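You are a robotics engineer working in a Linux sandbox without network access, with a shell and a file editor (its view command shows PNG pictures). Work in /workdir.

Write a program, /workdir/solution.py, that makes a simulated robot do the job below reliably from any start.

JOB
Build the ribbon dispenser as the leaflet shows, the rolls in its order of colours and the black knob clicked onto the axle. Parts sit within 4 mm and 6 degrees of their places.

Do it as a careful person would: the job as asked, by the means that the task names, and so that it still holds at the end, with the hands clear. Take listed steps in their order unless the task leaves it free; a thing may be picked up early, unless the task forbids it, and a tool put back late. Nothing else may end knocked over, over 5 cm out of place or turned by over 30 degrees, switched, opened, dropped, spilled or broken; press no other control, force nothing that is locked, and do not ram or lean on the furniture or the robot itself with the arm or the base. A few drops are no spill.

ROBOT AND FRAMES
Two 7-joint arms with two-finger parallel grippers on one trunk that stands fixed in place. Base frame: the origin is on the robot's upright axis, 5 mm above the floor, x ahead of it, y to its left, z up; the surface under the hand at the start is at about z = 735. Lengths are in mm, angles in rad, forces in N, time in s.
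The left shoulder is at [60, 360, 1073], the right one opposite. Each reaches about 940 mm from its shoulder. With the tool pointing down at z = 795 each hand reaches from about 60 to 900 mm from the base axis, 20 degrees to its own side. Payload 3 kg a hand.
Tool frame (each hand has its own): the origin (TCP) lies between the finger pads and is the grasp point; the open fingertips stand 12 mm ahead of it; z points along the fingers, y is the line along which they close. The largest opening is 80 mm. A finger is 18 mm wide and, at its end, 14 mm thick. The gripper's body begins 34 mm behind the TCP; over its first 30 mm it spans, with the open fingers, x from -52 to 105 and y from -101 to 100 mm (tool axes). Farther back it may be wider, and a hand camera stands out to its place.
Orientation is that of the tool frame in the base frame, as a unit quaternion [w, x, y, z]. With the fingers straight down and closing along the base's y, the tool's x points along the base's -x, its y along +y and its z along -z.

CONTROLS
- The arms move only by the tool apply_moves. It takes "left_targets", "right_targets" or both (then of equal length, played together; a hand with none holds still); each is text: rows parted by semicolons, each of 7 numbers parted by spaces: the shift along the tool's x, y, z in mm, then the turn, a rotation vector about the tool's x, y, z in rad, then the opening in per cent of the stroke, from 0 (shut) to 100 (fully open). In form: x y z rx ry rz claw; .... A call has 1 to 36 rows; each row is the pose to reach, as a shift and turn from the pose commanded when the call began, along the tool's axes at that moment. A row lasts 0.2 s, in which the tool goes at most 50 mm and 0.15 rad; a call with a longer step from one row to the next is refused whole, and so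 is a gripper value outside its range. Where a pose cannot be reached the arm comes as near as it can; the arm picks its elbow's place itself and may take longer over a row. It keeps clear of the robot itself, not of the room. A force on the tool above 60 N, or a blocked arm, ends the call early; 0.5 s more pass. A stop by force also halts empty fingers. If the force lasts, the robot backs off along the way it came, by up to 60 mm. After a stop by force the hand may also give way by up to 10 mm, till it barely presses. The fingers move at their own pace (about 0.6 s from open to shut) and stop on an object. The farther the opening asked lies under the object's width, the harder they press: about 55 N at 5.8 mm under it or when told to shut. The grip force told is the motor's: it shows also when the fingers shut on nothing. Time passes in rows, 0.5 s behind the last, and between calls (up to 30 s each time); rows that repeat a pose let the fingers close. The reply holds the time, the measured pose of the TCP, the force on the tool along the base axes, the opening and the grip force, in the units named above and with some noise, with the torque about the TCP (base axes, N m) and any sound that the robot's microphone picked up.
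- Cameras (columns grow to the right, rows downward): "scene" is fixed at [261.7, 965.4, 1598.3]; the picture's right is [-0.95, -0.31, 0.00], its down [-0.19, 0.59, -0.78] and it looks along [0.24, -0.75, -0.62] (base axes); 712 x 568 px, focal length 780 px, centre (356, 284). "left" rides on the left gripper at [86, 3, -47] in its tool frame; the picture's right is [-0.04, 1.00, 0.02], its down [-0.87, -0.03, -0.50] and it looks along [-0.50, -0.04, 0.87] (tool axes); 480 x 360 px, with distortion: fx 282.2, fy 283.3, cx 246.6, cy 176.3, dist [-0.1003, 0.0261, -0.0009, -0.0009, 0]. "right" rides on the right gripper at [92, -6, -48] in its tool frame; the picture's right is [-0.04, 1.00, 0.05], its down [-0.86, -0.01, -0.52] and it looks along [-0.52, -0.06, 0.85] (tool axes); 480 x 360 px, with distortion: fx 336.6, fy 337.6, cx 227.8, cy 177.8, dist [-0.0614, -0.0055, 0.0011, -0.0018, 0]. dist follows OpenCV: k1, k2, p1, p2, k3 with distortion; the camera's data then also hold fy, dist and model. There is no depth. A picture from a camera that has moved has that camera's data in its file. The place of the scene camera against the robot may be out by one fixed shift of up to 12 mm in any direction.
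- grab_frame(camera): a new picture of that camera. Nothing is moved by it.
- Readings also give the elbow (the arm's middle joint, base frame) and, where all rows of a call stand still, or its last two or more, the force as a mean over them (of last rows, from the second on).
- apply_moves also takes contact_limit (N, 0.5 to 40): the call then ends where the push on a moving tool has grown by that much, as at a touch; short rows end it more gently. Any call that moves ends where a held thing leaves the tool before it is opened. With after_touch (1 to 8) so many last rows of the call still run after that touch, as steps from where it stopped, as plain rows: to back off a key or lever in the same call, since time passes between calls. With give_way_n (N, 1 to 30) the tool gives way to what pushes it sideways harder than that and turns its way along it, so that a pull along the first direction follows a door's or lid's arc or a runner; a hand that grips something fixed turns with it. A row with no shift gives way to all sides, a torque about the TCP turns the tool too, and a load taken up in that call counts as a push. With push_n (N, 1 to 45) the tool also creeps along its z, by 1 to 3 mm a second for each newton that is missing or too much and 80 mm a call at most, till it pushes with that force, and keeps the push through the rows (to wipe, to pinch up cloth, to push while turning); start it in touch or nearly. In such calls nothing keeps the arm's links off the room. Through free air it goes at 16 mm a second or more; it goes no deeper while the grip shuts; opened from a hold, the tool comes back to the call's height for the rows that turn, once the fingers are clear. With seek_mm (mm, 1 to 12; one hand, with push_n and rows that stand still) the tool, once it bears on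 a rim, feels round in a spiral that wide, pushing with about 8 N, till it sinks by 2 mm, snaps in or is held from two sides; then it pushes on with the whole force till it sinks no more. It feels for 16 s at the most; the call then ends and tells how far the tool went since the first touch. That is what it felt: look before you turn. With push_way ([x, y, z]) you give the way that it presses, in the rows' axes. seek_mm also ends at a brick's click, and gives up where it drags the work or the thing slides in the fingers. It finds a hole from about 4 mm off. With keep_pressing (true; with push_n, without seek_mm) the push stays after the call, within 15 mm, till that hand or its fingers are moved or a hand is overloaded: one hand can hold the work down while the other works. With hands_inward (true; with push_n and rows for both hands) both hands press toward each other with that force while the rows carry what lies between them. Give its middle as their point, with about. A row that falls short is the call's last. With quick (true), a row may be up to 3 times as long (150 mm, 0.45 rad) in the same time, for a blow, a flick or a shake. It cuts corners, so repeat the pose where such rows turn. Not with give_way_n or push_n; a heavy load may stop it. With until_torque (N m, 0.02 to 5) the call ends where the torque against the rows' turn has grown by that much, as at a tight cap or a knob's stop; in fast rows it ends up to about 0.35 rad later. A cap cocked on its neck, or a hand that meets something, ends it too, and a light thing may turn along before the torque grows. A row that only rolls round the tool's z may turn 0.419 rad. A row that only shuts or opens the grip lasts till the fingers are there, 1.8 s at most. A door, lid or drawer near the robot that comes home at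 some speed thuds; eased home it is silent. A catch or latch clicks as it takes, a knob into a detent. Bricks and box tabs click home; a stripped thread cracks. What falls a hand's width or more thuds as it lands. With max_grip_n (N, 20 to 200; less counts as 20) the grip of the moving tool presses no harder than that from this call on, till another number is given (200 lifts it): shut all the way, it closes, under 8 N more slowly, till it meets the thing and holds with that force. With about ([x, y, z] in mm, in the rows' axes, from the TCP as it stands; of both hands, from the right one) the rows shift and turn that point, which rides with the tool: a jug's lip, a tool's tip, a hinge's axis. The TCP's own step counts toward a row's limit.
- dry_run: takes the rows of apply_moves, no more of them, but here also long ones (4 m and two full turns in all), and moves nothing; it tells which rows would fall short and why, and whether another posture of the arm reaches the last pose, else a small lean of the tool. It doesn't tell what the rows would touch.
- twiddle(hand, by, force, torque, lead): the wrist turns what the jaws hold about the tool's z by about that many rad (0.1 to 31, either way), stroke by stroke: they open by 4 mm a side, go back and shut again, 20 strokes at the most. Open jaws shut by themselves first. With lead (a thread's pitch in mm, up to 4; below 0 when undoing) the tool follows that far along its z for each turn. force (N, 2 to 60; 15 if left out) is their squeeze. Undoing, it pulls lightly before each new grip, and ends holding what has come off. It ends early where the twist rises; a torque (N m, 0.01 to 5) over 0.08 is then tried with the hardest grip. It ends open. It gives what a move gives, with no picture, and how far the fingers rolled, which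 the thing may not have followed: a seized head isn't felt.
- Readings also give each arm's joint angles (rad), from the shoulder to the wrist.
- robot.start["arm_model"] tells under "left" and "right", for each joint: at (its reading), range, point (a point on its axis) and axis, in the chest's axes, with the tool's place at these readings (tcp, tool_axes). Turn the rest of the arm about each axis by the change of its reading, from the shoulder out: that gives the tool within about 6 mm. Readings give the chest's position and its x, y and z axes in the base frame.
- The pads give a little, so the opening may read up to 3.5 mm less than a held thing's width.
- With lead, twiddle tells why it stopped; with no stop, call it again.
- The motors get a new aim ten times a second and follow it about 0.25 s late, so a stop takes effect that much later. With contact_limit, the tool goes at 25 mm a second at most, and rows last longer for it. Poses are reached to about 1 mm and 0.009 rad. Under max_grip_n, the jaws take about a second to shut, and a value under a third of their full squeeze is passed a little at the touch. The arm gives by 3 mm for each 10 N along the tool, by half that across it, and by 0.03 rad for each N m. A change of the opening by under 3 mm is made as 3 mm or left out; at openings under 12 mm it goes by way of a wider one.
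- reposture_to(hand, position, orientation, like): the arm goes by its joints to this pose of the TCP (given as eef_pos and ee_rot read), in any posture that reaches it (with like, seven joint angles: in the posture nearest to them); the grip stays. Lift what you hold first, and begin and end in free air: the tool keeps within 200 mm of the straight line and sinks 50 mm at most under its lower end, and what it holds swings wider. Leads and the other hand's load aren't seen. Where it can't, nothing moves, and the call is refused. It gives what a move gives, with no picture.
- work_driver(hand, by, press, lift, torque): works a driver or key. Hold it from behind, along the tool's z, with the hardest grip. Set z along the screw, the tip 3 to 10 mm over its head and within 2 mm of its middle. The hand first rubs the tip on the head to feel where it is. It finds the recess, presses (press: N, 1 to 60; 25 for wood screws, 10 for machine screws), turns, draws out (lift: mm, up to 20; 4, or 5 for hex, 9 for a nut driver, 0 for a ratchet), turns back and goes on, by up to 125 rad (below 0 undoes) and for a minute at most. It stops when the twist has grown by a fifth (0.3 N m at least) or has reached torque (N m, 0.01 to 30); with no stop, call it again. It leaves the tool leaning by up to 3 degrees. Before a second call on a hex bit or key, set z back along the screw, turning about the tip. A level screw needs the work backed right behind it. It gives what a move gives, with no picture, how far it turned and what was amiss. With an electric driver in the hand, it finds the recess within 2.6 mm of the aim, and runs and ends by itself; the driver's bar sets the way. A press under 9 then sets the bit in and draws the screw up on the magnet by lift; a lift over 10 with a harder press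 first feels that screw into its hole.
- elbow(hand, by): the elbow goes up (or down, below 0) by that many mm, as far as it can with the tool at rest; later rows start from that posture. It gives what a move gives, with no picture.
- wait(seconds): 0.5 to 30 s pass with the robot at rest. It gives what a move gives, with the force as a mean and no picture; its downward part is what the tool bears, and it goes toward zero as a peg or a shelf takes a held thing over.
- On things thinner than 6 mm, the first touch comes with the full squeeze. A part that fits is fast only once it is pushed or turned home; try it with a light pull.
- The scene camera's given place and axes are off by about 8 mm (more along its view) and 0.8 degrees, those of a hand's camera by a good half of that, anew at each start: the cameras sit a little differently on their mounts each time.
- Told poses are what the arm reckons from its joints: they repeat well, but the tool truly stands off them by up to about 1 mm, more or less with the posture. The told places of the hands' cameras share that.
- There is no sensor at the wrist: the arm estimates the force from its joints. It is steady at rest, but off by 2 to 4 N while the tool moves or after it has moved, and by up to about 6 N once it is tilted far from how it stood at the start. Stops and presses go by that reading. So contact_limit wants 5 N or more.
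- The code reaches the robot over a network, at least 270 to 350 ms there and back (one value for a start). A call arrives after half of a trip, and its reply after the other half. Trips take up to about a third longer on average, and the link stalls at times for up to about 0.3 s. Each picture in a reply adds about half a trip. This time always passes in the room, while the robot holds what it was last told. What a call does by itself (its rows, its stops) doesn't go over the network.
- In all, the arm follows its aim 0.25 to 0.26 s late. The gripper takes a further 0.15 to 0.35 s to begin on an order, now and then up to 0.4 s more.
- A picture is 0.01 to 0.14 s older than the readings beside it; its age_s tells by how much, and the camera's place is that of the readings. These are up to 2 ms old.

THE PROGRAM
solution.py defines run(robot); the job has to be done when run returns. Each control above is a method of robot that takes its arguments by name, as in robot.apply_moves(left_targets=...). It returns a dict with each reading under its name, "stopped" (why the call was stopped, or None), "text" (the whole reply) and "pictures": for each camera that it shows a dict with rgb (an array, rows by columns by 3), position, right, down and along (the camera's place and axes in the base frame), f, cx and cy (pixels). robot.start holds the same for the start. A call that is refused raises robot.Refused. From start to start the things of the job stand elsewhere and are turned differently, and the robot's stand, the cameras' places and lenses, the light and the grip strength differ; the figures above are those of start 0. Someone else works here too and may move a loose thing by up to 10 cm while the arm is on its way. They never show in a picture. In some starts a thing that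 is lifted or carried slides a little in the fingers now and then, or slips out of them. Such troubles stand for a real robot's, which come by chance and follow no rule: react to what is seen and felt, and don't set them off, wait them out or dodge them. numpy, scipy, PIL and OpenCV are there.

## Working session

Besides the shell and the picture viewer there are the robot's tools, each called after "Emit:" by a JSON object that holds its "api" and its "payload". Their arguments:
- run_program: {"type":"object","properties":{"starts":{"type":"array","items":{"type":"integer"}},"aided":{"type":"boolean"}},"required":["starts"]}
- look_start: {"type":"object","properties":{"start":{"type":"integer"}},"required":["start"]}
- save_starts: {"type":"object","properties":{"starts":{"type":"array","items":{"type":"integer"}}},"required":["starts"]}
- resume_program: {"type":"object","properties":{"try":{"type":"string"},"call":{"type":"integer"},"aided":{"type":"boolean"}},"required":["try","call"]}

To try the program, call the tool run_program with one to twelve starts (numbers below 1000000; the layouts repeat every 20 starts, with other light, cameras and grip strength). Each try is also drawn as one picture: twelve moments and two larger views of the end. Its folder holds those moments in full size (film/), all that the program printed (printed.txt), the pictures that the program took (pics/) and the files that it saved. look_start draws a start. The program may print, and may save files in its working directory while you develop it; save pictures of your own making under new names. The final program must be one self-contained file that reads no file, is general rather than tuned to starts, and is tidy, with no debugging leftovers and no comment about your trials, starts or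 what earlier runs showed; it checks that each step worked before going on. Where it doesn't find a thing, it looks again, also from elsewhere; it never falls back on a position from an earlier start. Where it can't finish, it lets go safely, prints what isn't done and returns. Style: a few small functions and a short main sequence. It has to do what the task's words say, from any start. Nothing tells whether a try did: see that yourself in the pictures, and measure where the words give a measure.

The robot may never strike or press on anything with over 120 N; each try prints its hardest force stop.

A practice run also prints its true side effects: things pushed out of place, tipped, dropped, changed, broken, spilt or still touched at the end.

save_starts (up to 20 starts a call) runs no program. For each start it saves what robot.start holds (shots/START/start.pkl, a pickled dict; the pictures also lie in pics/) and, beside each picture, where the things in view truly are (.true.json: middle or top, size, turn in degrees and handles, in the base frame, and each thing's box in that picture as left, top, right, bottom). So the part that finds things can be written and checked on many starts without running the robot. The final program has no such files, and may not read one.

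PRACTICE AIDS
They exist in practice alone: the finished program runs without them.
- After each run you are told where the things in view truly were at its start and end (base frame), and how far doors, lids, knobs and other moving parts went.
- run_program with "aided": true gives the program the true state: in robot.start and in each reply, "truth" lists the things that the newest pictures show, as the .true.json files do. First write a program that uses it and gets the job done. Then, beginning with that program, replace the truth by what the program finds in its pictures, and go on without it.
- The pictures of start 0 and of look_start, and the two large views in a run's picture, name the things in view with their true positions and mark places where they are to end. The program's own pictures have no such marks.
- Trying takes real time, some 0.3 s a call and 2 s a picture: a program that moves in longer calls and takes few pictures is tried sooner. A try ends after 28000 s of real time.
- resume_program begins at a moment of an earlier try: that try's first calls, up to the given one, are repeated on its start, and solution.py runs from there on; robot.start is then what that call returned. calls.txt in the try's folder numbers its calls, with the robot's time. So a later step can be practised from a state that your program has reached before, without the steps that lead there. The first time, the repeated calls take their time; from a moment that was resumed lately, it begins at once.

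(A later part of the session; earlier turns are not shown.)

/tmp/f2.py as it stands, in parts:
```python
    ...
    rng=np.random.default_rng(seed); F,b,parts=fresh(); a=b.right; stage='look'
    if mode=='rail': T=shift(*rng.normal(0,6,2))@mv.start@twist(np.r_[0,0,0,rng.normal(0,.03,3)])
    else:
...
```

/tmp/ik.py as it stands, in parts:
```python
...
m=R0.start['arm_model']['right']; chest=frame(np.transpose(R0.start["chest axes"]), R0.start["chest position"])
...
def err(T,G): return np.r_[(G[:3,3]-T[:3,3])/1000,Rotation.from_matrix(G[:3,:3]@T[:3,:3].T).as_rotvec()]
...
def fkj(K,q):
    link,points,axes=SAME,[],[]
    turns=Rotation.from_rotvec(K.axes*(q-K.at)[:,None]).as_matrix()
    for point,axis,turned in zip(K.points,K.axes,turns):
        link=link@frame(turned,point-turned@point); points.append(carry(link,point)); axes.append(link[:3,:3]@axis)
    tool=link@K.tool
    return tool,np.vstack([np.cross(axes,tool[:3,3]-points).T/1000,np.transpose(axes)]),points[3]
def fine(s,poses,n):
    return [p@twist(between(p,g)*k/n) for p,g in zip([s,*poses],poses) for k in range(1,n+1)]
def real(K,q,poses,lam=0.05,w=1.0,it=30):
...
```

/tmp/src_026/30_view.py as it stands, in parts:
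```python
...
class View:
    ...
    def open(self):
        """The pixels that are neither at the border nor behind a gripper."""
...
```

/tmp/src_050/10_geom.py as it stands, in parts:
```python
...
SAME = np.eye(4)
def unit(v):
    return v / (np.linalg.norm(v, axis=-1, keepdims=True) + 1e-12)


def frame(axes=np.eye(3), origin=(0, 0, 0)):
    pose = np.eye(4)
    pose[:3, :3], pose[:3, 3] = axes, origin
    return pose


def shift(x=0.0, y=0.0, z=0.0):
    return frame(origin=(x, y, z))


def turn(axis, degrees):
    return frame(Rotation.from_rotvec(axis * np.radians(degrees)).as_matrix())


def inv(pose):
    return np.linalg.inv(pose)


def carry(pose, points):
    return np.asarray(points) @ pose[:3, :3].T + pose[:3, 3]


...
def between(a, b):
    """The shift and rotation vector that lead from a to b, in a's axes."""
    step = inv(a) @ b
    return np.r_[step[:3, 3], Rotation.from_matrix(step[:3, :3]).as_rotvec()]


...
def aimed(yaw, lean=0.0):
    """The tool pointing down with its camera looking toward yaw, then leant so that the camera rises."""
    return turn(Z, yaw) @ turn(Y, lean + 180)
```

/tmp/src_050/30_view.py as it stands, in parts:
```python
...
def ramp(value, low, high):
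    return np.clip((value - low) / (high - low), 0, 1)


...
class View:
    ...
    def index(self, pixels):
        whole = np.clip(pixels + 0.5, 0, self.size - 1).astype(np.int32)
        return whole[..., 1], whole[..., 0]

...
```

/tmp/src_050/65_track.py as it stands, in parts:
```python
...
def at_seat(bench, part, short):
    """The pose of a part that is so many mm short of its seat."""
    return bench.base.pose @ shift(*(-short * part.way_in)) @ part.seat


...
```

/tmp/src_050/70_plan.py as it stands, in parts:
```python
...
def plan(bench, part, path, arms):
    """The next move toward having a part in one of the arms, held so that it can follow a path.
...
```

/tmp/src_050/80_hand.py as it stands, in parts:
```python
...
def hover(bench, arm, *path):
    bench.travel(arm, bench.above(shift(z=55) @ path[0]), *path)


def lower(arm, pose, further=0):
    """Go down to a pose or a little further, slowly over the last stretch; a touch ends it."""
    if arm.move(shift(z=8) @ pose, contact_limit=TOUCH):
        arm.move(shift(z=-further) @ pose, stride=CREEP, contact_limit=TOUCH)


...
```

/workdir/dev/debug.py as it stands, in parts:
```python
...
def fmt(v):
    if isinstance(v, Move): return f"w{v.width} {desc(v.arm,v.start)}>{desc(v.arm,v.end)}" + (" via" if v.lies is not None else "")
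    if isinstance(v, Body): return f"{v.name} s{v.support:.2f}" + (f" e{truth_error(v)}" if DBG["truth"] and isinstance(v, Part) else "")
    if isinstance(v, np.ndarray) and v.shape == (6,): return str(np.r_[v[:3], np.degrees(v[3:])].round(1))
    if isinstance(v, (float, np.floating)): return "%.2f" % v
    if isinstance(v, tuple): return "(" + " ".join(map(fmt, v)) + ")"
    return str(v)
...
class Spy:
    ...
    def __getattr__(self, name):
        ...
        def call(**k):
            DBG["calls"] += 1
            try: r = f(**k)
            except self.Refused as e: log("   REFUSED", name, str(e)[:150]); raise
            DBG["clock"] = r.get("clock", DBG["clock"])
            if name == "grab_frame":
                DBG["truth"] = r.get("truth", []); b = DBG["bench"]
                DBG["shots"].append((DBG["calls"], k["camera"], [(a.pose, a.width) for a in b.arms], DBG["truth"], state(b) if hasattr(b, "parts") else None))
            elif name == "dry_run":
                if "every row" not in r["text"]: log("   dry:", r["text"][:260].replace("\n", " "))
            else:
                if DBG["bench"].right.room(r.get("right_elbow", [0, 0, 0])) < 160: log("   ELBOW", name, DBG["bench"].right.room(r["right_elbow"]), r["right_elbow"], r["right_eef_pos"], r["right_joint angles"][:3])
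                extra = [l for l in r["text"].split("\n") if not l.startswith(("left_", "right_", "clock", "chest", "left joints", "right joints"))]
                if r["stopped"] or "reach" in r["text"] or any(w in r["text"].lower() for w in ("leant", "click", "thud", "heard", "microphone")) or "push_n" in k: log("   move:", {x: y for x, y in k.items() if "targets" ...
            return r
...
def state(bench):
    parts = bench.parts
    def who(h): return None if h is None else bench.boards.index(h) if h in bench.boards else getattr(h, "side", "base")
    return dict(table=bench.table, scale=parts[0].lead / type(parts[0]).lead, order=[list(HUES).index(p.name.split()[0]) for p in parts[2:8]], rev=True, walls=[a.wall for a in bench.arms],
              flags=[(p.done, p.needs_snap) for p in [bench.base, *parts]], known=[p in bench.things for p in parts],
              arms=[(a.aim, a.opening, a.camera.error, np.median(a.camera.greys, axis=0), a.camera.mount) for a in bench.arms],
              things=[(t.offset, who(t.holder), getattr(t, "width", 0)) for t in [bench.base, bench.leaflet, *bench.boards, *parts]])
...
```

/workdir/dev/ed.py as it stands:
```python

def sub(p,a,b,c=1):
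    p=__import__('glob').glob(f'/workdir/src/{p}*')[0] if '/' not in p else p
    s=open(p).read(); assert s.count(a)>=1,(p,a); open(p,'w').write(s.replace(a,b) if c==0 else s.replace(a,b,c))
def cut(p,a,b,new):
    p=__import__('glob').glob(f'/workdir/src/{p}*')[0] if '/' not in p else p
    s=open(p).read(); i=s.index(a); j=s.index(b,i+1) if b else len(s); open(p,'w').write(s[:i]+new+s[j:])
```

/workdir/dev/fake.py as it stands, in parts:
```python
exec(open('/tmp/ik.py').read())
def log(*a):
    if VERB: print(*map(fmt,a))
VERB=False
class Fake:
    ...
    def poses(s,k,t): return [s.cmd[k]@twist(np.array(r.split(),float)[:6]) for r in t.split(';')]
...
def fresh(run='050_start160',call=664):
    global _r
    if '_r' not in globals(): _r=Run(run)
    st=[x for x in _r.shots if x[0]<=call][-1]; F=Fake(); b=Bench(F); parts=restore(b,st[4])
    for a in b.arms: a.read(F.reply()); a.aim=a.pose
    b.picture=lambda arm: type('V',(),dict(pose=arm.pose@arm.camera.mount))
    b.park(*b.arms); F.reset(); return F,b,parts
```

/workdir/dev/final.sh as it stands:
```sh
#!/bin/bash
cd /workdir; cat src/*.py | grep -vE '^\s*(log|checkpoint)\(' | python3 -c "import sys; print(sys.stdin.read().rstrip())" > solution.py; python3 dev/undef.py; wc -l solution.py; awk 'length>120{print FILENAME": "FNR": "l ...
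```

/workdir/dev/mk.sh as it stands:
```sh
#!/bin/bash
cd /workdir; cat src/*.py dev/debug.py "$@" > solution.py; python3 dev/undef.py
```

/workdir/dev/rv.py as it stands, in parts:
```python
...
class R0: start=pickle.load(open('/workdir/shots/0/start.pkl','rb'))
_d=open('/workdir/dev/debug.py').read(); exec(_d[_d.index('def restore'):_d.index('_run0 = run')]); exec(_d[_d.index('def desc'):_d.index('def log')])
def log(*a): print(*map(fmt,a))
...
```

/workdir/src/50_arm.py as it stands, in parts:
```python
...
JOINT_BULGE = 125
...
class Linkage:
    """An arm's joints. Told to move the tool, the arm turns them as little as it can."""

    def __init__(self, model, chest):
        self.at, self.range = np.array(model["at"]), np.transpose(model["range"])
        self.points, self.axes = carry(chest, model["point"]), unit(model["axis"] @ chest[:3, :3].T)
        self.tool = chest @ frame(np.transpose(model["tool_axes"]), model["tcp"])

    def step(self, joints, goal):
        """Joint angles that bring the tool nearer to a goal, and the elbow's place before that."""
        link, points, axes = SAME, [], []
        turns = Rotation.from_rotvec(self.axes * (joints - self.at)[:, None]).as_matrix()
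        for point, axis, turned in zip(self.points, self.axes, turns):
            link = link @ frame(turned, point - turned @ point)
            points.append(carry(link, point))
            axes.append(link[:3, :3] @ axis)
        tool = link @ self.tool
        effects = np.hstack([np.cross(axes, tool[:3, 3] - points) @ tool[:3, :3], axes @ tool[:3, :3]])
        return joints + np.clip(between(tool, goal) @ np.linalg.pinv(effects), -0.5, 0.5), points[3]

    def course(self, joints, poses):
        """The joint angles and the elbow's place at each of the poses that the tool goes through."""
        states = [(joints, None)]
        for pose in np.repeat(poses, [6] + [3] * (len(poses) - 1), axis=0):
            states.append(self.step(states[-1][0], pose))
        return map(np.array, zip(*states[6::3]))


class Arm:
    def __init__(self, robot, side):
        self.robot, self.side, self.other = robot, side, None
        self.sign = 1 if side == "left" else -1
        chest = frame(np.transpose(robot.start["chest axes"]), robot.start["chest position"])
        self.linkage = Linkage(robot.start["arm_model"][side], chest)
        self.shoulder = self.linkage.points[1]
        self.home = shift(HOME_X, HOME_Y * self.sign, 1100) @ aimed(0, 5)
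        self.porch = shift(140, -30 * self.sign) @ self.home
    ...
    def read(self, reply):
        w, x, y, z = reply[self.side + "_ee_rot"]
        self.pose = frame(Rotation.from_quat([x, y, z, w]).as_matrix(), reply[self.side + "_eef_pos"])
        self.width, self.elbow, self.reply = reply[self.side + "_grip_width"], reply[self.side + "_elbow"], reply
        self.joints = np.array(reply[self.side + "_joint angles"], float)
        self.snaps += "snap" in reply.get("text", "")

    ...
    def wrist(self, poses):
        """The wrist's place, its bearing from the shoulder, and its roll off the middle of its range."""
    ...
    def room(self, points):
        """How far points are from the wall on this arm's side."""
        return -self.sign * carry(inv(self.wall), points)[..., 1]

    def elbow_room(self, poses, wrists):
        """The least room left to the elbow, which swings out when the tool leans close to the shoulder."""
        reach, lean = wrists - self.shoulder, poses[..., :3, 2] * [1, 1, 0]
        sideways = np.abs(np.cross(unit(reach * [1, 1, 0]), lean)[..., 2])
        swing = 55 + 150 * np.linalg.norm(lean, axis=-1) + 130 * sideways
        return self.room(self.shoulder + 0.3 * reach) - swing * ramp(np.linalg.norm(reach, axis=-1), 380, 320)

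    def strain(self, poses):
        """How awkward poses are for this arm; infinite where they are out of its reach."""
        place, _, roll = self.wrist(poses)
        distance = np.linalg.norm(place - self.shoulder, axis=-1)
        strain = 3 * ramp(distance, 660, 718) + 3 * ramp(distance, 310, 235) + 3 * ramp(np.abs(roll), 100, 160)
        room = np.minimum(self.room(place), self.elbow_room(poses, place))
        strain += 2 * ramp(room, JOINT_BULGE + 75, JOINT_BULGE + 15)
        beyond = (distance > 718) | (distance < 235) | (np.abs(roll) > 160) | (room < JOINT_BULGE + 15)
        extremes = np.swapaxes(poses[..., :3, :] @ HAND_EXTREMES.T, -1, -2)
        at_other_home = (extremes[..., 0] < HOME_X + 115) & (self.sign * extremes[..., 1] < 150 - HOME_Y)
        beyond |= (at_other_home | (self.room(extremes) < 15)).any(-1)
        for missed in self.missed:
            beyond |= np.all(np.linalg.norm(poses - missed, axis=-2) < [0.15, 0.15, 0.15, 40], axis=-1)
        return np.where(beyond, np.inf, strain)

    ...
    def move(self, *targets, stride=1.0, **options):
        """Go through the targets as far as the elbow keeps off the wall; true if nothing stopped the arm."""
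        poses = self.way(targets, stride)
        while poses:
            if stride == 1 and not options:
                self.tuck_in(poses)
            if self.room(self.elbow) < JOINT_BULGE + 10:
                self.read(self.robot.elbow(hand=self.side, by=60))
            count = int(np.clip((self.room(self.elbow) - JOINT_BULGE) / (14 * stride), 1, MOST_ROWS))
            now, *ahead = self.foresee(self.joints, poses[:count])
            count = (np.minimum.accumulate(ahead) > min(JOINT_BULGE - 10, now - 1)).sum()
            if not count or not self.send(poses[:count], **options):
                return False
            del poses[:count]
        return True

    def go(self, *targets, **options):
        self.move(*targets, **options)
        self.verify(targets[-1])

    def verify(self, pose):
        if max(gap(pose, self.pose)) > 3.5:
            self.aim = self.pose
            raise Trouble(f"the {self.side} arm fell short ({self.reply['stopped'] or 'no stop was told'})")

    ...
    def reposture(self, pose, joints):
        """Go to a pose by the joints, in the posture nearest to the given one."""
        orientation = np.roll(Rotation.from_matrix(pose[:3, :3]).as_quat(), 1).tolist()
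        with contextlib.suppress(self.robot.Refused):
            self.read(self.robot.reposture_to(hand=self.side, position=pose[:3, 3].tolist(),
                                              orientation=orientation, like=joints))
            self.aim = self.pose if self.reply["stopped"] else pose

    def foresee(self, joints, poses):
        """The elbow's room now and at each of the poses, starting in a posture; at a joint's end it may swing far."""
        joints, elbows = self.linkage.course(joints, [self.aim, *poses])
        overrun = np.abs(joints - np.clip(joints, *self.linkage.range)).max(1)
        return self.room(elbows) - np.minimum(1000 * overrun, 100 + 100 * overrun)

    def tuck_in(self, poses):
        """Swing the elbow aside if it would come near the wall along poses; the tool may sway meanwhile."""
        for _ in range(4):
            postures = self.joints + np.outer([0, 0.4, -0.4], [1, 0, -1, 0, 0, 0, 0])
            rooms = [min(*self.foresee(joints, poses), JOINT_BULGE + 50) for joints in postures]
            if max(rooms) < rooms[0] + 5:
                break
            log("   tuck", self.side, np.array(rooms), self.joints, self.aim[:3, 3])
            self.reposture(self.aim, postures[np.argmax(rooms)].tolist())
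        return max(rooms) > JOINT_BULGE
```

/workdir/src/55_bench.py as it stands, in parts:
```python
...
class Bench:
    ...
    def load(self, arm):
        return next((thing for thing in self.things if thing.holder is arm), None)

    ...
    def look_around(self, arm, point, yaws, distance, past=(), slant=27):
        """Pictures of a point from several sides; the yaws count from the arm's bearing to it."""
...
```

View /tmp/s.png

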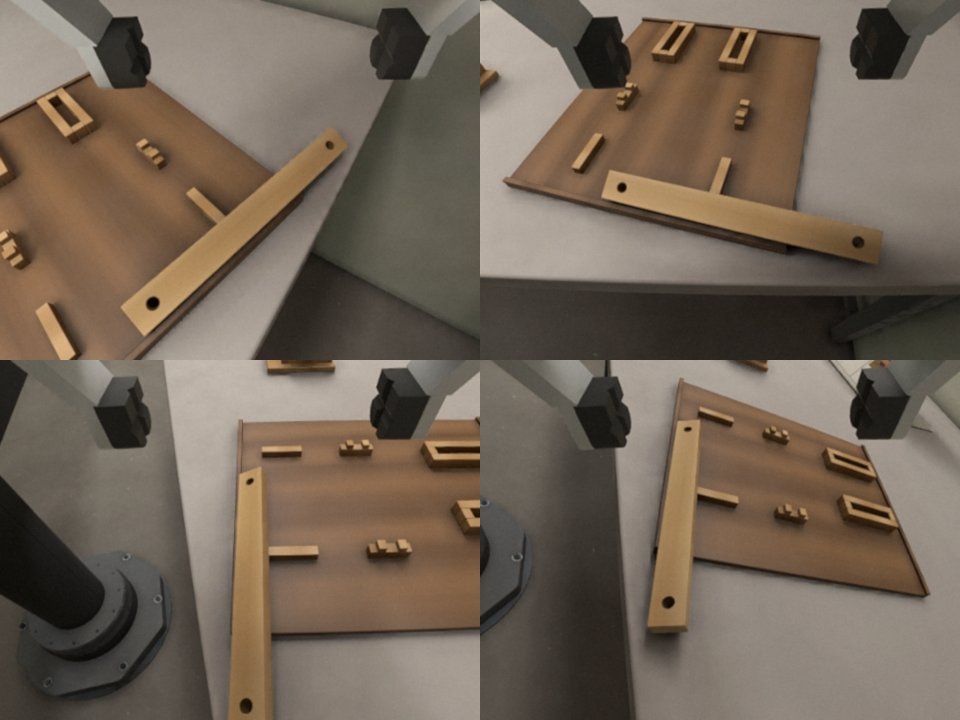

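```bash
cd /workdir && sed -i "s|    if mode=='rail': T=shift(\*rng.normal(0,6,2))@mv.start@|    if mode[:4]=='rail': T=shift(*rng.normal(0,6,3))@(pickle.load(open('/tmp/G.pkl','rb'))[int(mode[4:])] if mode[4:] else mv.start)@|" /tmp/f2.py && (timeout 280 python3 /tmp/f2.py rail0 0 40 >/tmp/o0.txt 2>&1 & timeout 280 python3 /tmp/f2.py rail2 0 40 >/tmp/o1.txt 2>&1; wait); cat /tmp/o0.txt /tmp/o1.txt | tr -d "'"
```

```text
rail0 Counter({hover: 25, carry: 8, ok: 7}) room [ 73.   117.65 144.25 169.5 ] tucks 2.075 sway [2.   2.22 3.  ] elb 4
[(0, carry, 132.0, 6, 2, 2), (1, ok, 118.0, 8, 1, 0), (2, hover, 182.0, 0, 0, 0), (4, hover, 73.0, 5, 1, 0), (5, hover, 171.0, 1, 2, 0), (6, hover, 252.0, 0, 0, 0), (7, carry, 135.0, 4, 1, 1), (8, hover, 127.0, 0, 0, 0), (9, hover, 252.0, 0, 0, 0), (10, hover, 156.0, 0, 0, 0), (11, carry, 152.0, 5, 2, 0), (12, hover, 252.0, 0, 0, 0), (13, ok, 121.0, 6, 1, 0), (15, hover, 158.0, 4, 0, 0), (16, hover, 244.0, 0, 0, 0), (17, hover, 154.0, 1, 1, 0), (18, carry, 145.0, 7, 1, 0), (19, carry, 146.0, 5, 1, 0), (20, hover, 252.0, 0, 0, 0), (21, hover, 252.0, 0, 0, 0), (22, hover, 172.0, 0, 0, 0), (23, hover, 171.0, 0, 0, 0), (26, hover, 252.0, 0, 0, 0), (27, hover, 168.0, 4, 0, 0), (28, carry, 134.0, 4, 1, 1)]
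rail2 Counter({ok: 40}) room [232.   234.95 243.75 252.  ] tucks 0.0 sway [0. 0. 0.] elb 0
[]
```

```bash
cd /workdir && cat > /tmp/f4.py <<'E'
exec(open('/workdir/dev/fake.py').read())
lo,hi=int(sys.argv[1]),int(sys.argv[2]); VERB=hi-lo==1; out=[]
F,b,parts=fresh(); rail=parts[-1]; path=[at_seat(b,rail,o) for o in (20,10,0)]; mv=plan(b,rail,path,b.arms)
def feat(a,T):
    place=a.wrist(T)[0]-a.shoulder; d=np.linalg.norm(place); h=unit(place*[1,1,0])
    slope=np.degrees(np.arcsin(-place[2]/d)+np.arccos(min(1,(d*d+47624)/(785.6*d))))+12.1
    return np.degrees(np.arctan2(-T[2,2],T[:3,2]@h))-slope, np.degrees(np.arcsin(T[:3,2]@np.cross(Z,h)))*a.sign,d,a.wrist(T)[2],place[1]
er=Arm.elbow_room; t0=time.time()
for seed in range(lo,hi):
    rng=np.random.default_rng(seed); F,b,parts=fresh(); a=b.right; stage='look'; a.wall=shift(y=-665); Arm.elbow_room=lambda s,p,w: 999
    while True:
        T=shift(rng.uniform(400,620),rng.uniform(-480,0),760)@turn(carry(turn(Z,rng.uniform(-180,180)),Y),-rng.uniform(0,50))@aimed(rng.uniform(-120,200))
        if a.strain(T)<4 and feat(a,T)[0]<8: break
    Arm.elbow_room=er
    try:
        b.look_around(a,T[:3,3]+[0,20,0],[(-75,0,75),(75,0,-75),(-35,35)][seed%3][-2:],rng.choice([180,230]))
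        stage='hover'; hover(b,a,T); stage='down'; a.go(shift(z=50)@T); lower(a,T); a.verify(T); stage='lift'; a.go(shift(z=30)@T,stride=.2); stage='carry'; hover(b,a,path[0]@inv(mv.offset),mv.end); stage='ok'
    except Trouble as e: pass
    out.append((seed,['ok','hover','down','lift','carry','look'].index(stage),a.room(F.els).min() if F.els else 999,len(F.sways),max(F.sways,default=0),*feat(a,T),er(a,T,a.wrist(T)[0]),*T.ravel()))
    if time.time()-t0>520: break
if not VERB: np.save(f'/tmp/f4_{lo}.npy',out)
E
(python3 /tmp/f4.py 0 1000 & python3 /tmp/f4.py 1000 2000; wait); cat > /tmp/f5.py <<'E'
import numpy as np
np.set_printoptions(suppress=True,linewidth=200)
R=np.vstack([np.load(f'/tmp/f4_{k}.npy') for k in (0,1000)]); print(len(R),np.bincount(R[:,1].astype(int)),(R[:,2]<120).sum(),np.percentile(R[:,4],[90,99,100]))
bad=(R[:,1]>0)|(R[:,2]<125)
S=(-60,-30,-20,-12,-6,0,6,12,20,30,60); print('      ',S)
for lo,hi in ((-70,-35),(-35,-25),(-25,-18),(-18,-12),(-12,-6),(-6,0),(0,8)):
    print('%4d'%lo,' '.join((lambda m:f'{bad[m].sum():2d}/{m.sum():<3d}')((R[:,5]>=lo)&(R[:,5]<hi)&(R[:,6]>=s)&(R[:,6]<t)) for s,t in zip(S,S[1:])))
print(R[np.argsort(R[:,2])[:14],:11].round())
E
python3 /tmp/f5.py
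```

```text
607 [518  77   5   0   7] 0 [0.         1.50174969 2.82032465]
       (-60, -30, -20, -12, -6, 0, 6, 12, 20, 30, 60)
 -70  0/6    2/8    1/13   9/14  21/23  11/21   7/15   2/13   1/6    1/5  
 -35  1/9    2/12   0/8    0/6    1/6    1/6    1/3    2/4    1/8    0/7  
 -25  2/9    2/8    0/7    0/4    0/5    1/8    0/8    0/7    0/4    0/3  
 -18  1/5    1/9    0/11   0/3    0/5    0/3    0/5    1/3    0/2    2/9  
 -12  2/3    0/7    0/8    0/5    0/12   0/12   0/7    1/2    1/10   1/13 
  -6  0/9    1/7    0/10   0/2    0/10   0/17   1/11   2/11   0/6    1/6  
   0  0/14   0/10   1/13   0/8    0/20   0/23   0/8    0/10   1/9    0/9  
[[1183.    0.  159.    0.    0.  -22.  -10.  282.   23.  -64.  159.]
 [  64.    0.  159.    2.    2.   -8.  -15.  426.  157.  -92.  277.]
 [1063.    0.  166.    1.    1.  -36.  -27.  326.  151.  118.  150.]
 [ 177.    0.  167.    0.    0.  -26.  -14.  328.  114.    7.  173.]
 [1005.    2.  167.    4.    1.  -34.   -2.  414.  -48.  -27.  297.]
 [ 239.    0.  171.    1.    1.   -3.  -20.  274.  142.  -42.  139.]
 [1145.    0.  172.    0.    0.   -6.  -15.  341.  110.  -53.  202.]
 [1030.    0.  183.    0.    0.   -7.   -9.  265.  108.   -3.  203.]
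 [1128.    0.  184.    0.    0.    3.  -29.  339.  132.   43.  187.]
 [  10.    0.  184.    0.    0.  -35.  -14.  386.  122.   24.  312.]
 [ 195.    1.  184.    0.    0.  -15.  -27.  288.   75.  -70.   97.]
 [1149.    0.  187.    0.    0.  -24.   -4.  390.  -53.    7.  307.]
 [ 156.    0.  187.    0.    0.  -20.  -28.  437.   70.  105.  337.]
 [1151.    0.  193.    1.    1.   -5.  -14.  397.  147.  -59.  287.]]
```

```bash
cd /workdir && cat > /tmp/ed3.py <<'E'
exec(open('/workdir/dev/ed.py').read())
cut('50','    def elbow_room(','        beyond = (distance','''    def cramp(self, poses, reach):
        """How nearly the wrist is folded back to its end, and how far the elbow swings out, at a reach to the wrist."""
        along, ahead, distance = poses[..., :3, 2], unit(reach * [1, 1, 0]), np.linalg.norm(reach, axis=-1)
        slope = np.arcsin(-reach[..., 2] / distance) + np.arccos(np.minimum(distance / 786 + 60.6 / distance, 1))
        fold = slope - np.arctan2(-along[..., 2], (along * ahead).sum(-1))
        inward = self.sign * np.cross(along, ahead)[..., 2]
        swing = (55 + 400 * np.clip(inward, 0, 0.35)) * ramp(distance, 380, 320)
        return ramp(fold, 0.15, 0.4) * ramp(np.abs(inward), 0.3, 0.15), swing

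    def strain(self, poses):
        """How awkward poses are for this arm; infinite where they are out of its reach."""
        place, _, roll = self.wrist(poses)
        reach = place - self.shoulder
        distance, (folded, swing) = np.linalg.norm(reach, axis=-1), self.cramp(poses, reach)
        strain = 3 * ramp(distance, 660, 718) + 3 * ramp(distance, 310, 235) + 3 * ramp(np.abs(roll), 100, 160)
        room = np.minimum(self.room(place), self.room(self.shoulder + 0.3 * reach) - swing)
        strain += 2 * ramp(room, JOINT_BULGE + 75, JOINT_BULGE + 15) + 6 * folded
''')
E
python3 /tmp/ed3.py; cat > /tmp/f6.py <<'E'
exec(open('/workdir/dev/fake.py').read())
F,b,parts=fresh(); a=b.right; rail=parts[-1]; print(fmt(plan(b,rail,[at_seat(b,rail,o) for o in (20,10,0)],b.arms)), [a.strain(T).round(1) for T in pickle.load(open('/tmp/G.pkl','rb'))[:4]])
a.wall=shift(y=-665)
R=np.vstack([np.load(f'/tmp/f4_{k}.npy') for k in (0,1000)]); T=R[:,11:].reshape(-1,4,4); reach=a.wrist(T)[0]-a.shoulder
fo,sw=a.cramp(T,reach); est=a.room(a.shoulder+.3*reach)-sw; bad=R[:,1]>0
for lo,hi in ((-1,.01),(.01,.3),(.3,.6),(.6,.9),(.9,2)): m=(fo>lo)&(fo<=hi); print(lo,m.sum(),bad[m].mean().round(2),np.bincount(R[m,1].astype(int)))
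print(np.c_[R[:,:10],est][np.argsort(est)[:16]].round())
print(R[(R[:,1]>1)][:,:10].round())
E
python3 /tmp/f6.py
```

```text
w20 r(424,-432,761 y73 l19 d270 r5)>r(609,-67,826 y75 l20 d589 r-6) [np.float64(inf), np.float64(8.0), np.float64(1.6), np.float64(inf)]
-1 460 0.07 [430  28   1   0   1]
0.01 34 0.06 [32  2]
0.3 24 0.12 [21  3]
0.6 16 0.25 [12  3  1]
0.9 73 0.68 [23 41  3  0  6]
[[ 173.    1.  259.    1.    0.  -10.  -34.  316.  152. -132.   71.]
 [ 142.    1.  259.    5.    2.  -15.  -48.  280.  137. -127.   72.]
 [1127.    0.  259.    0.    0.   -9.  -28.  316.  -78. -117.   75.]
 [ 283.    0.  259.    0.    0.  -17.  -36.  319. -106. -108.   78.]
 [ 240.    0.  258.    0.    0.    7.  -42.  305.  -10. -100.   80.]
 [1211.    0.  217.    1.    1.   -3.  -34.  281.   97.  -99.   80.]
 [  35.    0.  220.    0.    0.  -28.  -23.  264.  -86.  -90.   83.]
 [ 188.    0.  259.    1.    1.  -35.  -43.  314.   96.  -82.   85.]
 [1290.    0.  259.    0.    0.  -16.  -27.  316.  -24.  -73.   88.]
 [ 195.    1.  184.    0.    0.  -15.  -27.  288.   75.  -70.   89.]
 [ 267.    0.  259.    1.    1.  -36.  -24.  264.  -83.  -68.   90.]
 [ 162.    0.  259.    0.    0.  -31.  -37.  262. -120.  -56.   93.]
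 [ 302.    0.  259.    0.    0.  -34.  -40.  304.  100.  -46.   96.]
 [1123.    0.  259.    0.    0.   -3.  -45.  299.   54.  -46.   96.]
 [ 239.    0.  171.    1.    1.   -3.  -20.  274.  142.  -42.   97.]
 [  54.    1.  257.    0.    0.  -69.  -21.  263.  -28.  -40.   98.]]
[[  29.    4.  259.    0.    0.  -19.    3.  273. -147.   83.]
 [ 219.    4.  259.    0.    0.  -57.   -1.  336. -125.  -56.]
 [ 257.    4.  259.    0.    0.  -45.    6.  435.   82.  171.]
 [ 282.    4.  259.    0.    0.  -45.   -4.  374. -104.  -31.]
 [ 286.    2.  257.    0.    0.  -31.    8.  301.  -80.  145.]
 [1005.    2.  167.    4.    1.  -34.   -2.  414.  -48.  -27.]
 [1011.    4.  259.    0.    0.  -39.   -1.  357.  -99.  -57.]
 [1033.    2.  234.    3.    2.  -21.  -22.  268.  125.  -22.]
 [1039.    2.  259.    0.    0.  -39.   -4.  401.   58.   74.]
 [1199.    4.  259.    0.    0.  -52.   -6.  420.   38.   68.]
 [1237.    4.  259.    1.    2.  -53.   -1.  336. -147.   13.]
 [1239.    2.  259.    0.    0.  -34.    3.  413. -149.  154.]]
```

```bash
cd /workdir && cat > /tmp/ed4.py <<'E'
exec(open('/workdir/dev/ed.py').read())
sub('50','''        room = np.minimum(self.room(place), self.room(self.shoulder + 0.3 * reach) - swing)
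        strain += 2 * ramp(room, JOINT_BULGE + 75, JOINT_BULGE + 15) + 6 * folded
''','''        room, elbow_room = self.room(place), self.room(self.shoulder + 0.3 * reach) - swing
        strain += 2 * ramp(room - JOINT_BULGE, 75, 15) + 4 * ramp(elbow_room - JOINT_BULGE, 50, -30) + 6 * folded
''')
E
python3 /tmp/ed4.py; python3 /tmp/f6.py | head -1; python3 /tmp/f2.py rail0 4 5 | tail -22 | cut -c1-150
```

```text
w20 r(424,-432,761 y73 l19 d270 r5)>r(609,-67,826 y75 l20 d589 r-6) [np.float64(5.2), np.float64(8.0), np.float64(1.6), np.float64(5.7)]
  repost [ 410. -365. 1100.] [ 0.25 -0.6  -0.23  2.54 -0.13  1.28  0.11] []
  rows 9 True [ 435. -386.  993.] [ 0.42 -0.45 -0.5   2.69 -0.27  0.91 -0.82] [  10. -426. 1389.]
  rows 6 True [ 450. -400.  926.] [ 0.56 -0.27 -0.71  2.73 -0.29  0.64 -1.46] [  69. -418. 1394.]
  rows 8 True [ 429. -386.  926.] [ 0.4  -0.31 -0.51  2.8  -0.26  0.63 -0.54] [  50. -408. 1396.]
  rows 6 True [ 415. -376.  926.] [ 0.29 -0.34 -0.37  2.85 -0.21  0.63  0.11] [  36. -399. 1396.]
  rows 9 True [ 439. -381.  928.] [ 0.27 -0.21 -0.39  2.69  0.13  0.78  0.63] [  77. -388. 1398.]
  rows 3 True [ 445. -382.  928.] [ 0.26 -0.17 -0.39  2.64  0.19  0.83  0.78] [  88. -385. 1397.]
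   tuck right [129.49 140.25 175.  ] [ 0.26 -0.17 -0.39  2.64  0.19  0.83  0.78] [ 445.05 -382.43  928.48]
  repost [ 445. -382.  928.] [-0.12 -0.16 -0.    2.64  0.28  0.84  0.72] [np.float64(1.3084698421648993)]
  rows 12 True [ 436. -400.  913.] [ 0.05 -0.24 -0.2   2.84  0.51  0.47 -0.65] [  63. -376. 1399.]
  rows 11 True [ 426. -417.  898.] [ 0.71 -0.32 -0.83  2.91  1.17  0.1  -2.45] [  63. -437. 1390.]
  rows 3 True [ 424. -420.  865.] [ 1.32 -0.78 -1.49  2.87  1.25 -0.38 -3.  ] [  85. -591. 1303.]
   tuck right [-105.95  -92.47  -82.59] [ 1.32 -0.78 -1.49  2.87  1.25 -0.38 -3.  ] [ 424.44 -419.71  865.28]
  repost [ 424. -420.  865.] [ 1.3  -0.73 -1.48  2.89  1.18 -0.34 -2.91] [np.float64(0.3894217289788299)]
   tuck right [-89.04 -76.77 -65.98] [ 1.3  -0.73 -1.48  2.89  1.18 -0.34 -2.91] [ 424.44 -419.71  865.28]
  repost [ 424. -420.  865.] [ 1.29 -0.7  -1.48  2.9   1.12 -0.31 -2.84] [np.float64(0.26348568972491265)]
   tuck right [-73.54 -62.21 -51.93] [ 1.29 -0.7  -1.48  2.9   1.12 -0.31 -2.84] [ 424.44 -419.71  865.28]
  repost [ 424. -420.  865.] [ 1.28 -0.68 -1.48  2.92  1.06 -0.3  -2.78] [np.float64(0.23457335305821103)]
   tuck right [-59.45 -48.75 -39.81] [ 1.28 -0.68 -1.48  2.92  1.06 -0.3  -2.78] [ 424.44 -419.71  865.28]
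  repost [ 424. -420.  865.] [ 1.27 -0.66 -1.48  2.93  1.01 -0.29 -2.73] [np.float64(0.20434601063429317)]
rail0 Counter({'hover': 1}) room [73. 73. 73. 73.] tucks 5.0 sway [1. 1. 1.] elb 0
[('4', 'hover', '73.0', '5', '1', '0')]
```

```bash
cd /workdir && cat > /tmp/ik6.py <<'E'
exec(open('/tmp/ik.py').read())
H=[r for T,rec in D for r in rec if r[5] and (min(abs(r[0][5]),abs(r[3][5]))<.15 or r[0][5]*r[3][5]<0 or r[3][5]<-.4)]
def crs(q,poses,lam,w,it):
    q=np.array(q,float); W=np.r_[1,1,1,w,w,w]; ov=0
    for G in np.repeat(poses,it,axis=0):
        T,J,el=fkj(a.linkage,q); J=J*W[:,None]; q=q+J.T@np.linalg.solve(J@J.T+lam**2*np.eye(6),err(T,G)*W); q=np.clip(q,*a.linkage.range)
    return fkj(a.linkage,q)[2]
out=[]
for q0,s,poses,q1,el,ok in H:
    Q,L=a.linkage.course(np.array(q0),[s,*poses])
    out.append([el[1]+360,*[e[1]-el[1] for e in (L[-1],real(a.linkage,q0,[s]+fine(s,poses,2),.02,.3)[1][-1],crs(q0,[s,*poses],.02,.3,3),crs(q0,[s,*poses],.02,.3,6),crs(q0,[s,*poses],.03,.3,6),crs(q0,[s,*poses],.01,.3,6),crs(q0,[s,*poses],.02,.3,12))],*q1])
out=np.array(out); print(out[np.argsort(-np.abs(out[:,1:8]).max(1))[:22]].round(1)); print(np.abs(out[:,1:8]).mean(0))
E
python3 /tmp/ik6.py
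```

```text
[[ 108.  -115.4 -180.3 -184.  -177.   -11.8 -175.5 -178.     1.7    0.4   -1.9    2.8    1.     0.6   -2.2]
 [ 125.9 -143.6 -126.5  -51.1  -48.7  -54.5 -135.6 -127.     1.     0.3   -0.5    2.6    2.1    0.1   -2.5]
 [  70.1 -127.2 -127.  -126.7 -127.1 -125.9 -128.1 -128.     0.7    0.4   -0.9    2.8   -0.7   -0.2    1.6]
 [  16.9  -50.5  -99.3  -90.9  -99.3 -100.2  -99.7  -99.4    0.3    0.3   -0.4    2.7    1.6    0.1   -2.1]
 [ -99.9  -77.5  -21.1  -37.1  -47.5  -25.   -88.   -47.7    0.9   -0.3   -1.2    2.8   -1.2    0.5    1.8]
 [-106.9   67.     9.8   61.2   53.6   55.5   52.3   40.4   -0.9    0.5    0.9    2.6   -2.     0.5    2.1]
 [ -95.1   65.2    8.2   19.8   17.2   16.2   23.7   17.     0.5   -0.4   -1.     2.9   -0.5    0.4   -2.1]
 [  75.1  -62.1   -7.9  -58.1  -52.9  -53.   -52.8  -43.1    0.7    0.3   -0.4    2.7   -0.9    0.1    2.1]
 [-144.    54.4    2.6   45.5   34.    37.3   31.3   19.    -1.2    0.4    0.8    2.6   -2.1    0.3    2.1]
 [  77.   -49.2  -18.7  -35.   -32.8  -45.   -28.6  -32.     0.5    0.2   -0.     2.7    1.5    0.    -0.5]
 [  90.    47.6   -2.2  -25.4   -4.3  -17.8  -23.1   -4.2    2.1    0.2   -1.7    2.8    1.3    0.2   -1.2]
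 [  75.9  -39.4  -14.5  -23.3  -21.8  -27.6  -25.1  -21.6    0.6    0.4   -0.3    2.5    1.8    0.1   -1.6]
 [ -46.   -35.8   -7.8  -13.2  -12.6   -2.   -28.7  -12.5    0.8   -0.3   -0.6    2.9   -0.4    0.4   -1.5]
 [  61.   -27.8  -19.9  -25.4  -21.9  -35.2  -14.8  -21.6    0.5    0.3   -0.4    2.6    1.7    0.1   -1.6]
 [ -72.9   17.3   18.3   25.3   21.7   17.    32.8   21.     2.5   -0.5   -2.3    2.8    0.7   -0.4   -0.9]
 [  33.9  -31.5  -13.3  -28.5  -26.3  -25.4  -27.1  -22.6    0.3    0.2   -0.1    2.8   -1.     0.1    2.1]
 [ 189.    19.9    3.3    9.6   10.    -2.    27.4   10.     1.6    0.5   -0.8    2.6    2.     0.4   -1.9]
 [ -61.2  -14.3    1.6   -4.8   -5.4    6.3  -26.9   -5.3    0.6   -0.3   -0.6    2.9   -0.4    0.4   -0.9]
 [ -42.1  -26.5   -0.1   -2.7   -3.3    7.   -19.3   -3.4    0.2   -0.3   -0.5    2.9   -0.4    0.4   -0. ]
 [ 159.1   -1.7   -7.1  -10.5  -11.2   -9.4  -25.5  -11.2   -1.9   -0.5    2.3    2.9   -0.4   -0.5    1.1]
 [  32.    23.5   -4.3  -12.1   -5.1   -8.9   -2.3   -4.5   -1.1   -0.1    1.     2.8   -0.7    0.1    1.2]
 [-122.     1.7   20.6   22.1   21.2   22.4   12.3   20.5   -1.     0.3    0.6    2.6   -2.4    0.2    1.9]]
[7.46 3.99 5.27 4.97 4.76 6.83 5.07]
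```

```bash
cd /workdir && cat > /tmp/ed5.py <<'E'
exec(open('/workdir/dev/ed.py').read())
cut('50','    def step(self, joints, goal):','class Arm:','''    def state(self, joints):
        """The tool's pose, the elbow's place, and how each joint shifts and turns the tool."""
        link, points, axes = SAME, [], []
        turns = Rotation.from_rotvec(self.axes * (joints - self.at)[:, None]).as_matrix()
        for point, axis, turned in zip(self.points, self.axes, turns):
            link = link @ frame(turned, point - turned @ point)
            points.append(carry(link, point))
            axes.append(link[:3, :3] @ axis)
        tool = link @ self.tool
        effects = np.hstack([np.cross(axes, tool[:3, 3] - points) @ tool[:3, :3], axes @ tool[:3, :3]])
        return tool, points[3], effects * self.weights

    def swing(self, joints):
        """The motion of the joints that leaves the tool at rest."""
        return np.linalg.svd(self.state(joints)[2])[0][:, -1]

    def elbows(self, joints, poses):
        """The elbow's place at each of the poses that the tool goes through."""
        tool, elbow, effects = self.state(joints)
        for pose in poses:
            for _ in range(30):
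                short = between(tool, pose) * self.weights
                if np.linalg.norm(short) < 0.7:
                    break
                step = effects @ np.linalg.solve(effects.T @ effects + 400 * np.eye(6), short)
                joints = np.clip(joints + step * min(1, 0.1 / np.abs(step).max()), *self.range)
                tool, elbow, effects = self.state(joints)
            yield elbow


''')
sub('50','''as little as it can."""

''','''as little as it can."""

    weights = np.repeat([1, 300], 3)

''')
cut('50','    def foresee(self',None,'''    def foresee(self, joints, poses):
        """The room that the elbow has now and will have at each of the poses, starting in a posture."""
        return self.room(list(self.linkage.elbows(joints, [self.aim, *poses])))

    def tuck_in(self, poses):
        """Swing the elbow aside if it would come near the wall along poses; true if it will then keep off it."""
        for _ in range(4):
            if self.foresee(self.joints, poses).min() > JOINT_BULGE + 50:
                return True
            postures = self.joints + np.outer([0, 0.3, -0.3, 0.7, -0.7], self.linkage.swing(self.joints))
            rooms = [min(*self.foresee(joints, poses), JOINT_BULGE + 90) for joints in postures]
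            if max(rooms) < rooms[0] + 5:
                break
            log("   tuck", self.side, np.array(rooms), self.joints, self.aim[:3, 3])
            self.reposture(self.aim, postures[np.argmax(rooms)].tolist())
        return max(rooms) > JOINT_BULGE


''')
E
python3 /tmp/ed5.py; cat > /tmp/ik7.py <<'E'
exec(open('/tmp/ik.py').read())
t=time.time();n=0;out=[]
for q0,s,poses,q1,el,ok in [r for T,rec in D for r in rec if r[5]]:
    L=list(a.linkage.elbows(np.array(q0),[s,*poses])); n+=len(L); out.append([el[1]+360,L[-1][1]-el[1],*q1])
out=np.array(out); print(out[np.argsort(-np.abs(out[:,1]))[:14]].round(1)); print(np.percentile(np.abs(out[:,1]),[50,90,95,99]),(time.time()-t)/n)
E
python3 /tmp/ik7.py; (timeout 280 python3 /tmp/f2.py rail0 0 40 >/tmp/o0.txt 2>&1 & timeout 280 python3 /tmp/f2.py rail 0 60 >/tmp/o1.txt 2>&1; wait); cat /tmp/o0.txt /tmp/o1.txt | tr -d "'"
```

```text
[[ 264.9 -310.2   -1.5   -0.8    2.1    2.8    1.6    0.4    0.1]
 [ 277.9 -271.    -1.3   -0.9    2.2    2.7    1.2    0.2    0.5]
 [  95.9 -178.8    1.1    0.3   -1.     2.8    1.4    0.5   -2.1]
 [ 108.  -178.4    1.7    0.4   -1.9    2.8    1.     0.6   -2.2]
 [  63.1 -173.3    0.7    0.4   -0.8    2.7    1.5    0.4   -2.1]
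 [  70.1 -127.1    0.7    0.4   -0.9    2.8   -0.7   -0.2    1.6]
 [ 125.9 -126.6    1.     0.3   -0.5    2.6    2.1    0.1   -2.5]
 [-121.9  102.7   -0.9    0.6    1.1    2.6   -1.8    0.8    2.1]
 [  16.9  -99.6    0.3    0.3   -0.4    2.7    1.6    0.1   -2.1]
 [ 129.9  -86.1    1.1    0.4   -0.6    2.6   -1.2    0.2    2.1]
 [-154.1   80.4   -1.2    0.5    0.9    2.6   -1.9    0.5    2.1]
 [-100.2   41.4   -1.     0.3    0.8    2.7   -1.8    0.4    2.1]
 [  75.1  -29.9    0.7    0.3   -0.4    2.7   -0.9    0.1    2.1]
 [  77.   -28.8    0.5    0.2   -0.     2.7    1.5    0.    -0.5]]
[ 0.89  4.27  6.92 81.21] 0.0005024902161067585
rail0 Counter({ok: 14, carry: 11, hover: 10, down: 5}) room [110.   116.8  150.25 229.5 ] tucks 1.875 sway [4. 5. 5.] elb 6
[(0, carry, 132.0, 5, 5, 1), (1, carry, 168.0, 2, 3, 0), (5, down, 148.0, 3, 4, 0), (6, hover, 252.0, 0, 0, 0), (7, carry, 152.0, 4, 4, 0), (8, hover, 117.0, 3, 4, 0), (9, hover, 252.0, 0, 0, 0), (10, carry, 113.0, 3, 2, 4), (11, carry, 154.0, 4, 3, 0), (12, hover, 252.0, 0, 0, 0), (13, carry, 159.0, 3, 3, 0), (15, carry, 144.0, 4, 5, 0), (16, hover, 244.0, 0, 0, 0), (18, carry, 168.0, 3, 3, 0), (20, hover, 252.0, 0, 0, 0), (21, hover, 252.0, 0, 0, 0), (22, down, 131.0, 2, 3, 0), (26, hover, 252.0, 0, 0, 0), (28, carry, 135.0, 4, 3, 1), (31, carry, 165.0, 3, 3, 0), (32, down, 110.0, 4, 4, 0), (34, carry, 148.0, 3, 2, 0), (35, hover, 252.0, 0, 0, 0), (36, down, 129.0, 4, 5, 0), (37, hover, 241.0, 0, 0, 0)]
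rail Counter({ok: 60}) room [232. 234. 243. 252.] tucks 0.0 sway [0. 0. 0.] elb 0
[]
```

```bash
cd /workdir && cat > /tmp/ed6.py <<'E'
exec(open('/workdir/dev/ed.py').read())
cut('50','    def elbows(self, joints, poses):','class Arm:','''    def step(self, joints, effects, short):
        """Joint angles that make up for some of what the tool is short by; a joint at its end does not help."""
        for _ in range(2):
            step = effects @ np.linalg.solve(effects.T @ effects + 400 * np.eye(6), short)
            moved = np.clip(joints + step / max(1, 10 * np.abs(step).max()), *self.range)
            effects = effects * (moved != joints)[:, None]
        return moved

    def elbows(self, joints, poses):
        """The elbow's place at each of the poses that the tool goes through."""
        tool, elbow, effects = self.state(joints)
        for pose in poses:
            for _ in range(30):
                short = between(tool, pose) * self.weights
                if np.linalg.norm(short) < 0.7:
                    break
                joints = self.step(joints, effects, short)
                tool, elbow, effects = self.state(joints)
            yield elbow


''')
E
python3 /tmp/ed6.py; python3 /tmp/ik7.py; (timeout 500 python3 /tmp/f2.py all 0 150 >/tmp/o0.txt 2>&1 & timeout 500 python3 /tmp/f2.py near 100 250 >/tmp/o1.txt 2>&1; wait); cat /tmp/o0.txt /tmp/o1.txt | tr -d "'"
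```

```text
[[  95.9 -178.8    1.1    0.3   -1.     2.8    1.4    0.5   -2.1]
 [ 108.  -178.4    1.7    0.4   -1.9    2.8    1.     0.6   -2.2]
 [  63.1 -173.3    0.7    0.4   -0.8    2.7    1.5    0.4   -2.1]
 [ 264.9 -159.7   -1.5   -0.8    2.1    2.8    1.6    0.4    0.1]
 [ 125.9 -126.5    1.     0.3   -0.5    2.6    2.1    0.1   -2.5]
 [ 277.9 -103.9   -1.3   -0.9    2.2    2.7    1.2    0.2    0.5]
 [  16.9  -99.6    0.3    0.3   -0.4    2.7    1.6    0.1   -2.1]
 [  77.   -28.8    0.5    0.2   -0.     2.7    1.5    0.    -0.5]
 [  61.   -25.1    0.5    0.3   -0.4    2.6    1.7    0.1   -1.6]
 [ -60.9   23.2    1.2   -0.1   -1.4    3.    -0.4   -0.4   -0.2]
 [-122.    20.8   -1.     0.3    0.6    2.6   -2.4    0.2    1.9]
 [  75.9  -20.1    0.6    0.4   -0.3    2.5    1.8    0.1   -1.6]
 [  70.1  -17.4    0.7    0.4   -0.9    2.8   -0.7   -0.2    1.6]
 [ -72.9   17.3    2.5   -0.5   -2.3    2.8    0.7   -0.4   -0.9]]
[ 0.89  4.12  6.6  21.13] 0.000531338451039363
all Counter({ok: 148, hover: 2}) room [106. 235. 255. 278.] tucks 0.02 sway [0. 0. 3.] elb 0
[(30, hover, 106.0, 2, 3, 0), (46, hover, 297.0, 0, 0, 0)]
near Counter({ok: 140, hover: 10}) room [142.   221.8  247.25 275.5 ] tucks 0.03333333333333333 sway [0. 0. 4.] elb 0
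[(117, hover, 304.0, 0, 0, 0), (143, hover, 267.0, 1, 3, 0), (148, hover, 281.0, 0, 0, 0), (154, hover, 277.0, 0, 0, 0), (181, hover, 293.0, 0, 0, 0), (186, hover, 278.0, 0, 0, 0), (195, hover, 237.0, 0, 0, 0), (206, hover, 303.0, 0, 0, 0), (208, hover, 305.0, 0, 0, 0), (223, hover, 298.0, 0, 0, 0)]
```

```bash
cd /workdir && cat > /tmp/ed7.py <<'E'
exec(open('/workdir/dev/ed.py').read())
sub('50','min(JOINT_BULGE - 10, now - 1)','min(JOINT_BULGE, now - 1)')
sub('50','return max(rooms) > JOINT_BULGE\n','return max(rooms) > JOINT_BULGE + 10\n')
sub('/workdir/dev/debug.py','r["right_joint angles"][:3])','r["right_joint angles"])')
E
python3 /tmp/ed7.py; dev/final.sh; (timeout 270 python3 /tmp/e2.py 0 >/tmp/o0.txt 2>&1 & timeout 270 python3 /tmp/e2.py 1 >/tmp/o1.txt 2>&1; wait); cat /tmp/o0.txt /tmp/o1.txt | grep -c . ; grep -h "NOWAY\|Error" /tmp/o0.txt /tmp/o1.txt | cut -c1-200; python3 /tmp/f2.py rail 0 10; rm -rf /tmp/src_051; cp -r src /tmp/src_051; dev/mk.sh
```

```text
2058 lines
2058 solution.py
20
2 3s [630.  90.] -90 depth 105 lane 1 room 1 axle[0.5 0.5 1.5 0.5] knob[2.9 inf 1.5 inf] knob@135 NOWAY rail
rail Counter({'ok': 10}) room [232.   233.35 246.   252.  ] tucks 0.0 sway [0. 0. 0.] elb 0
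[]
2180 lines
```

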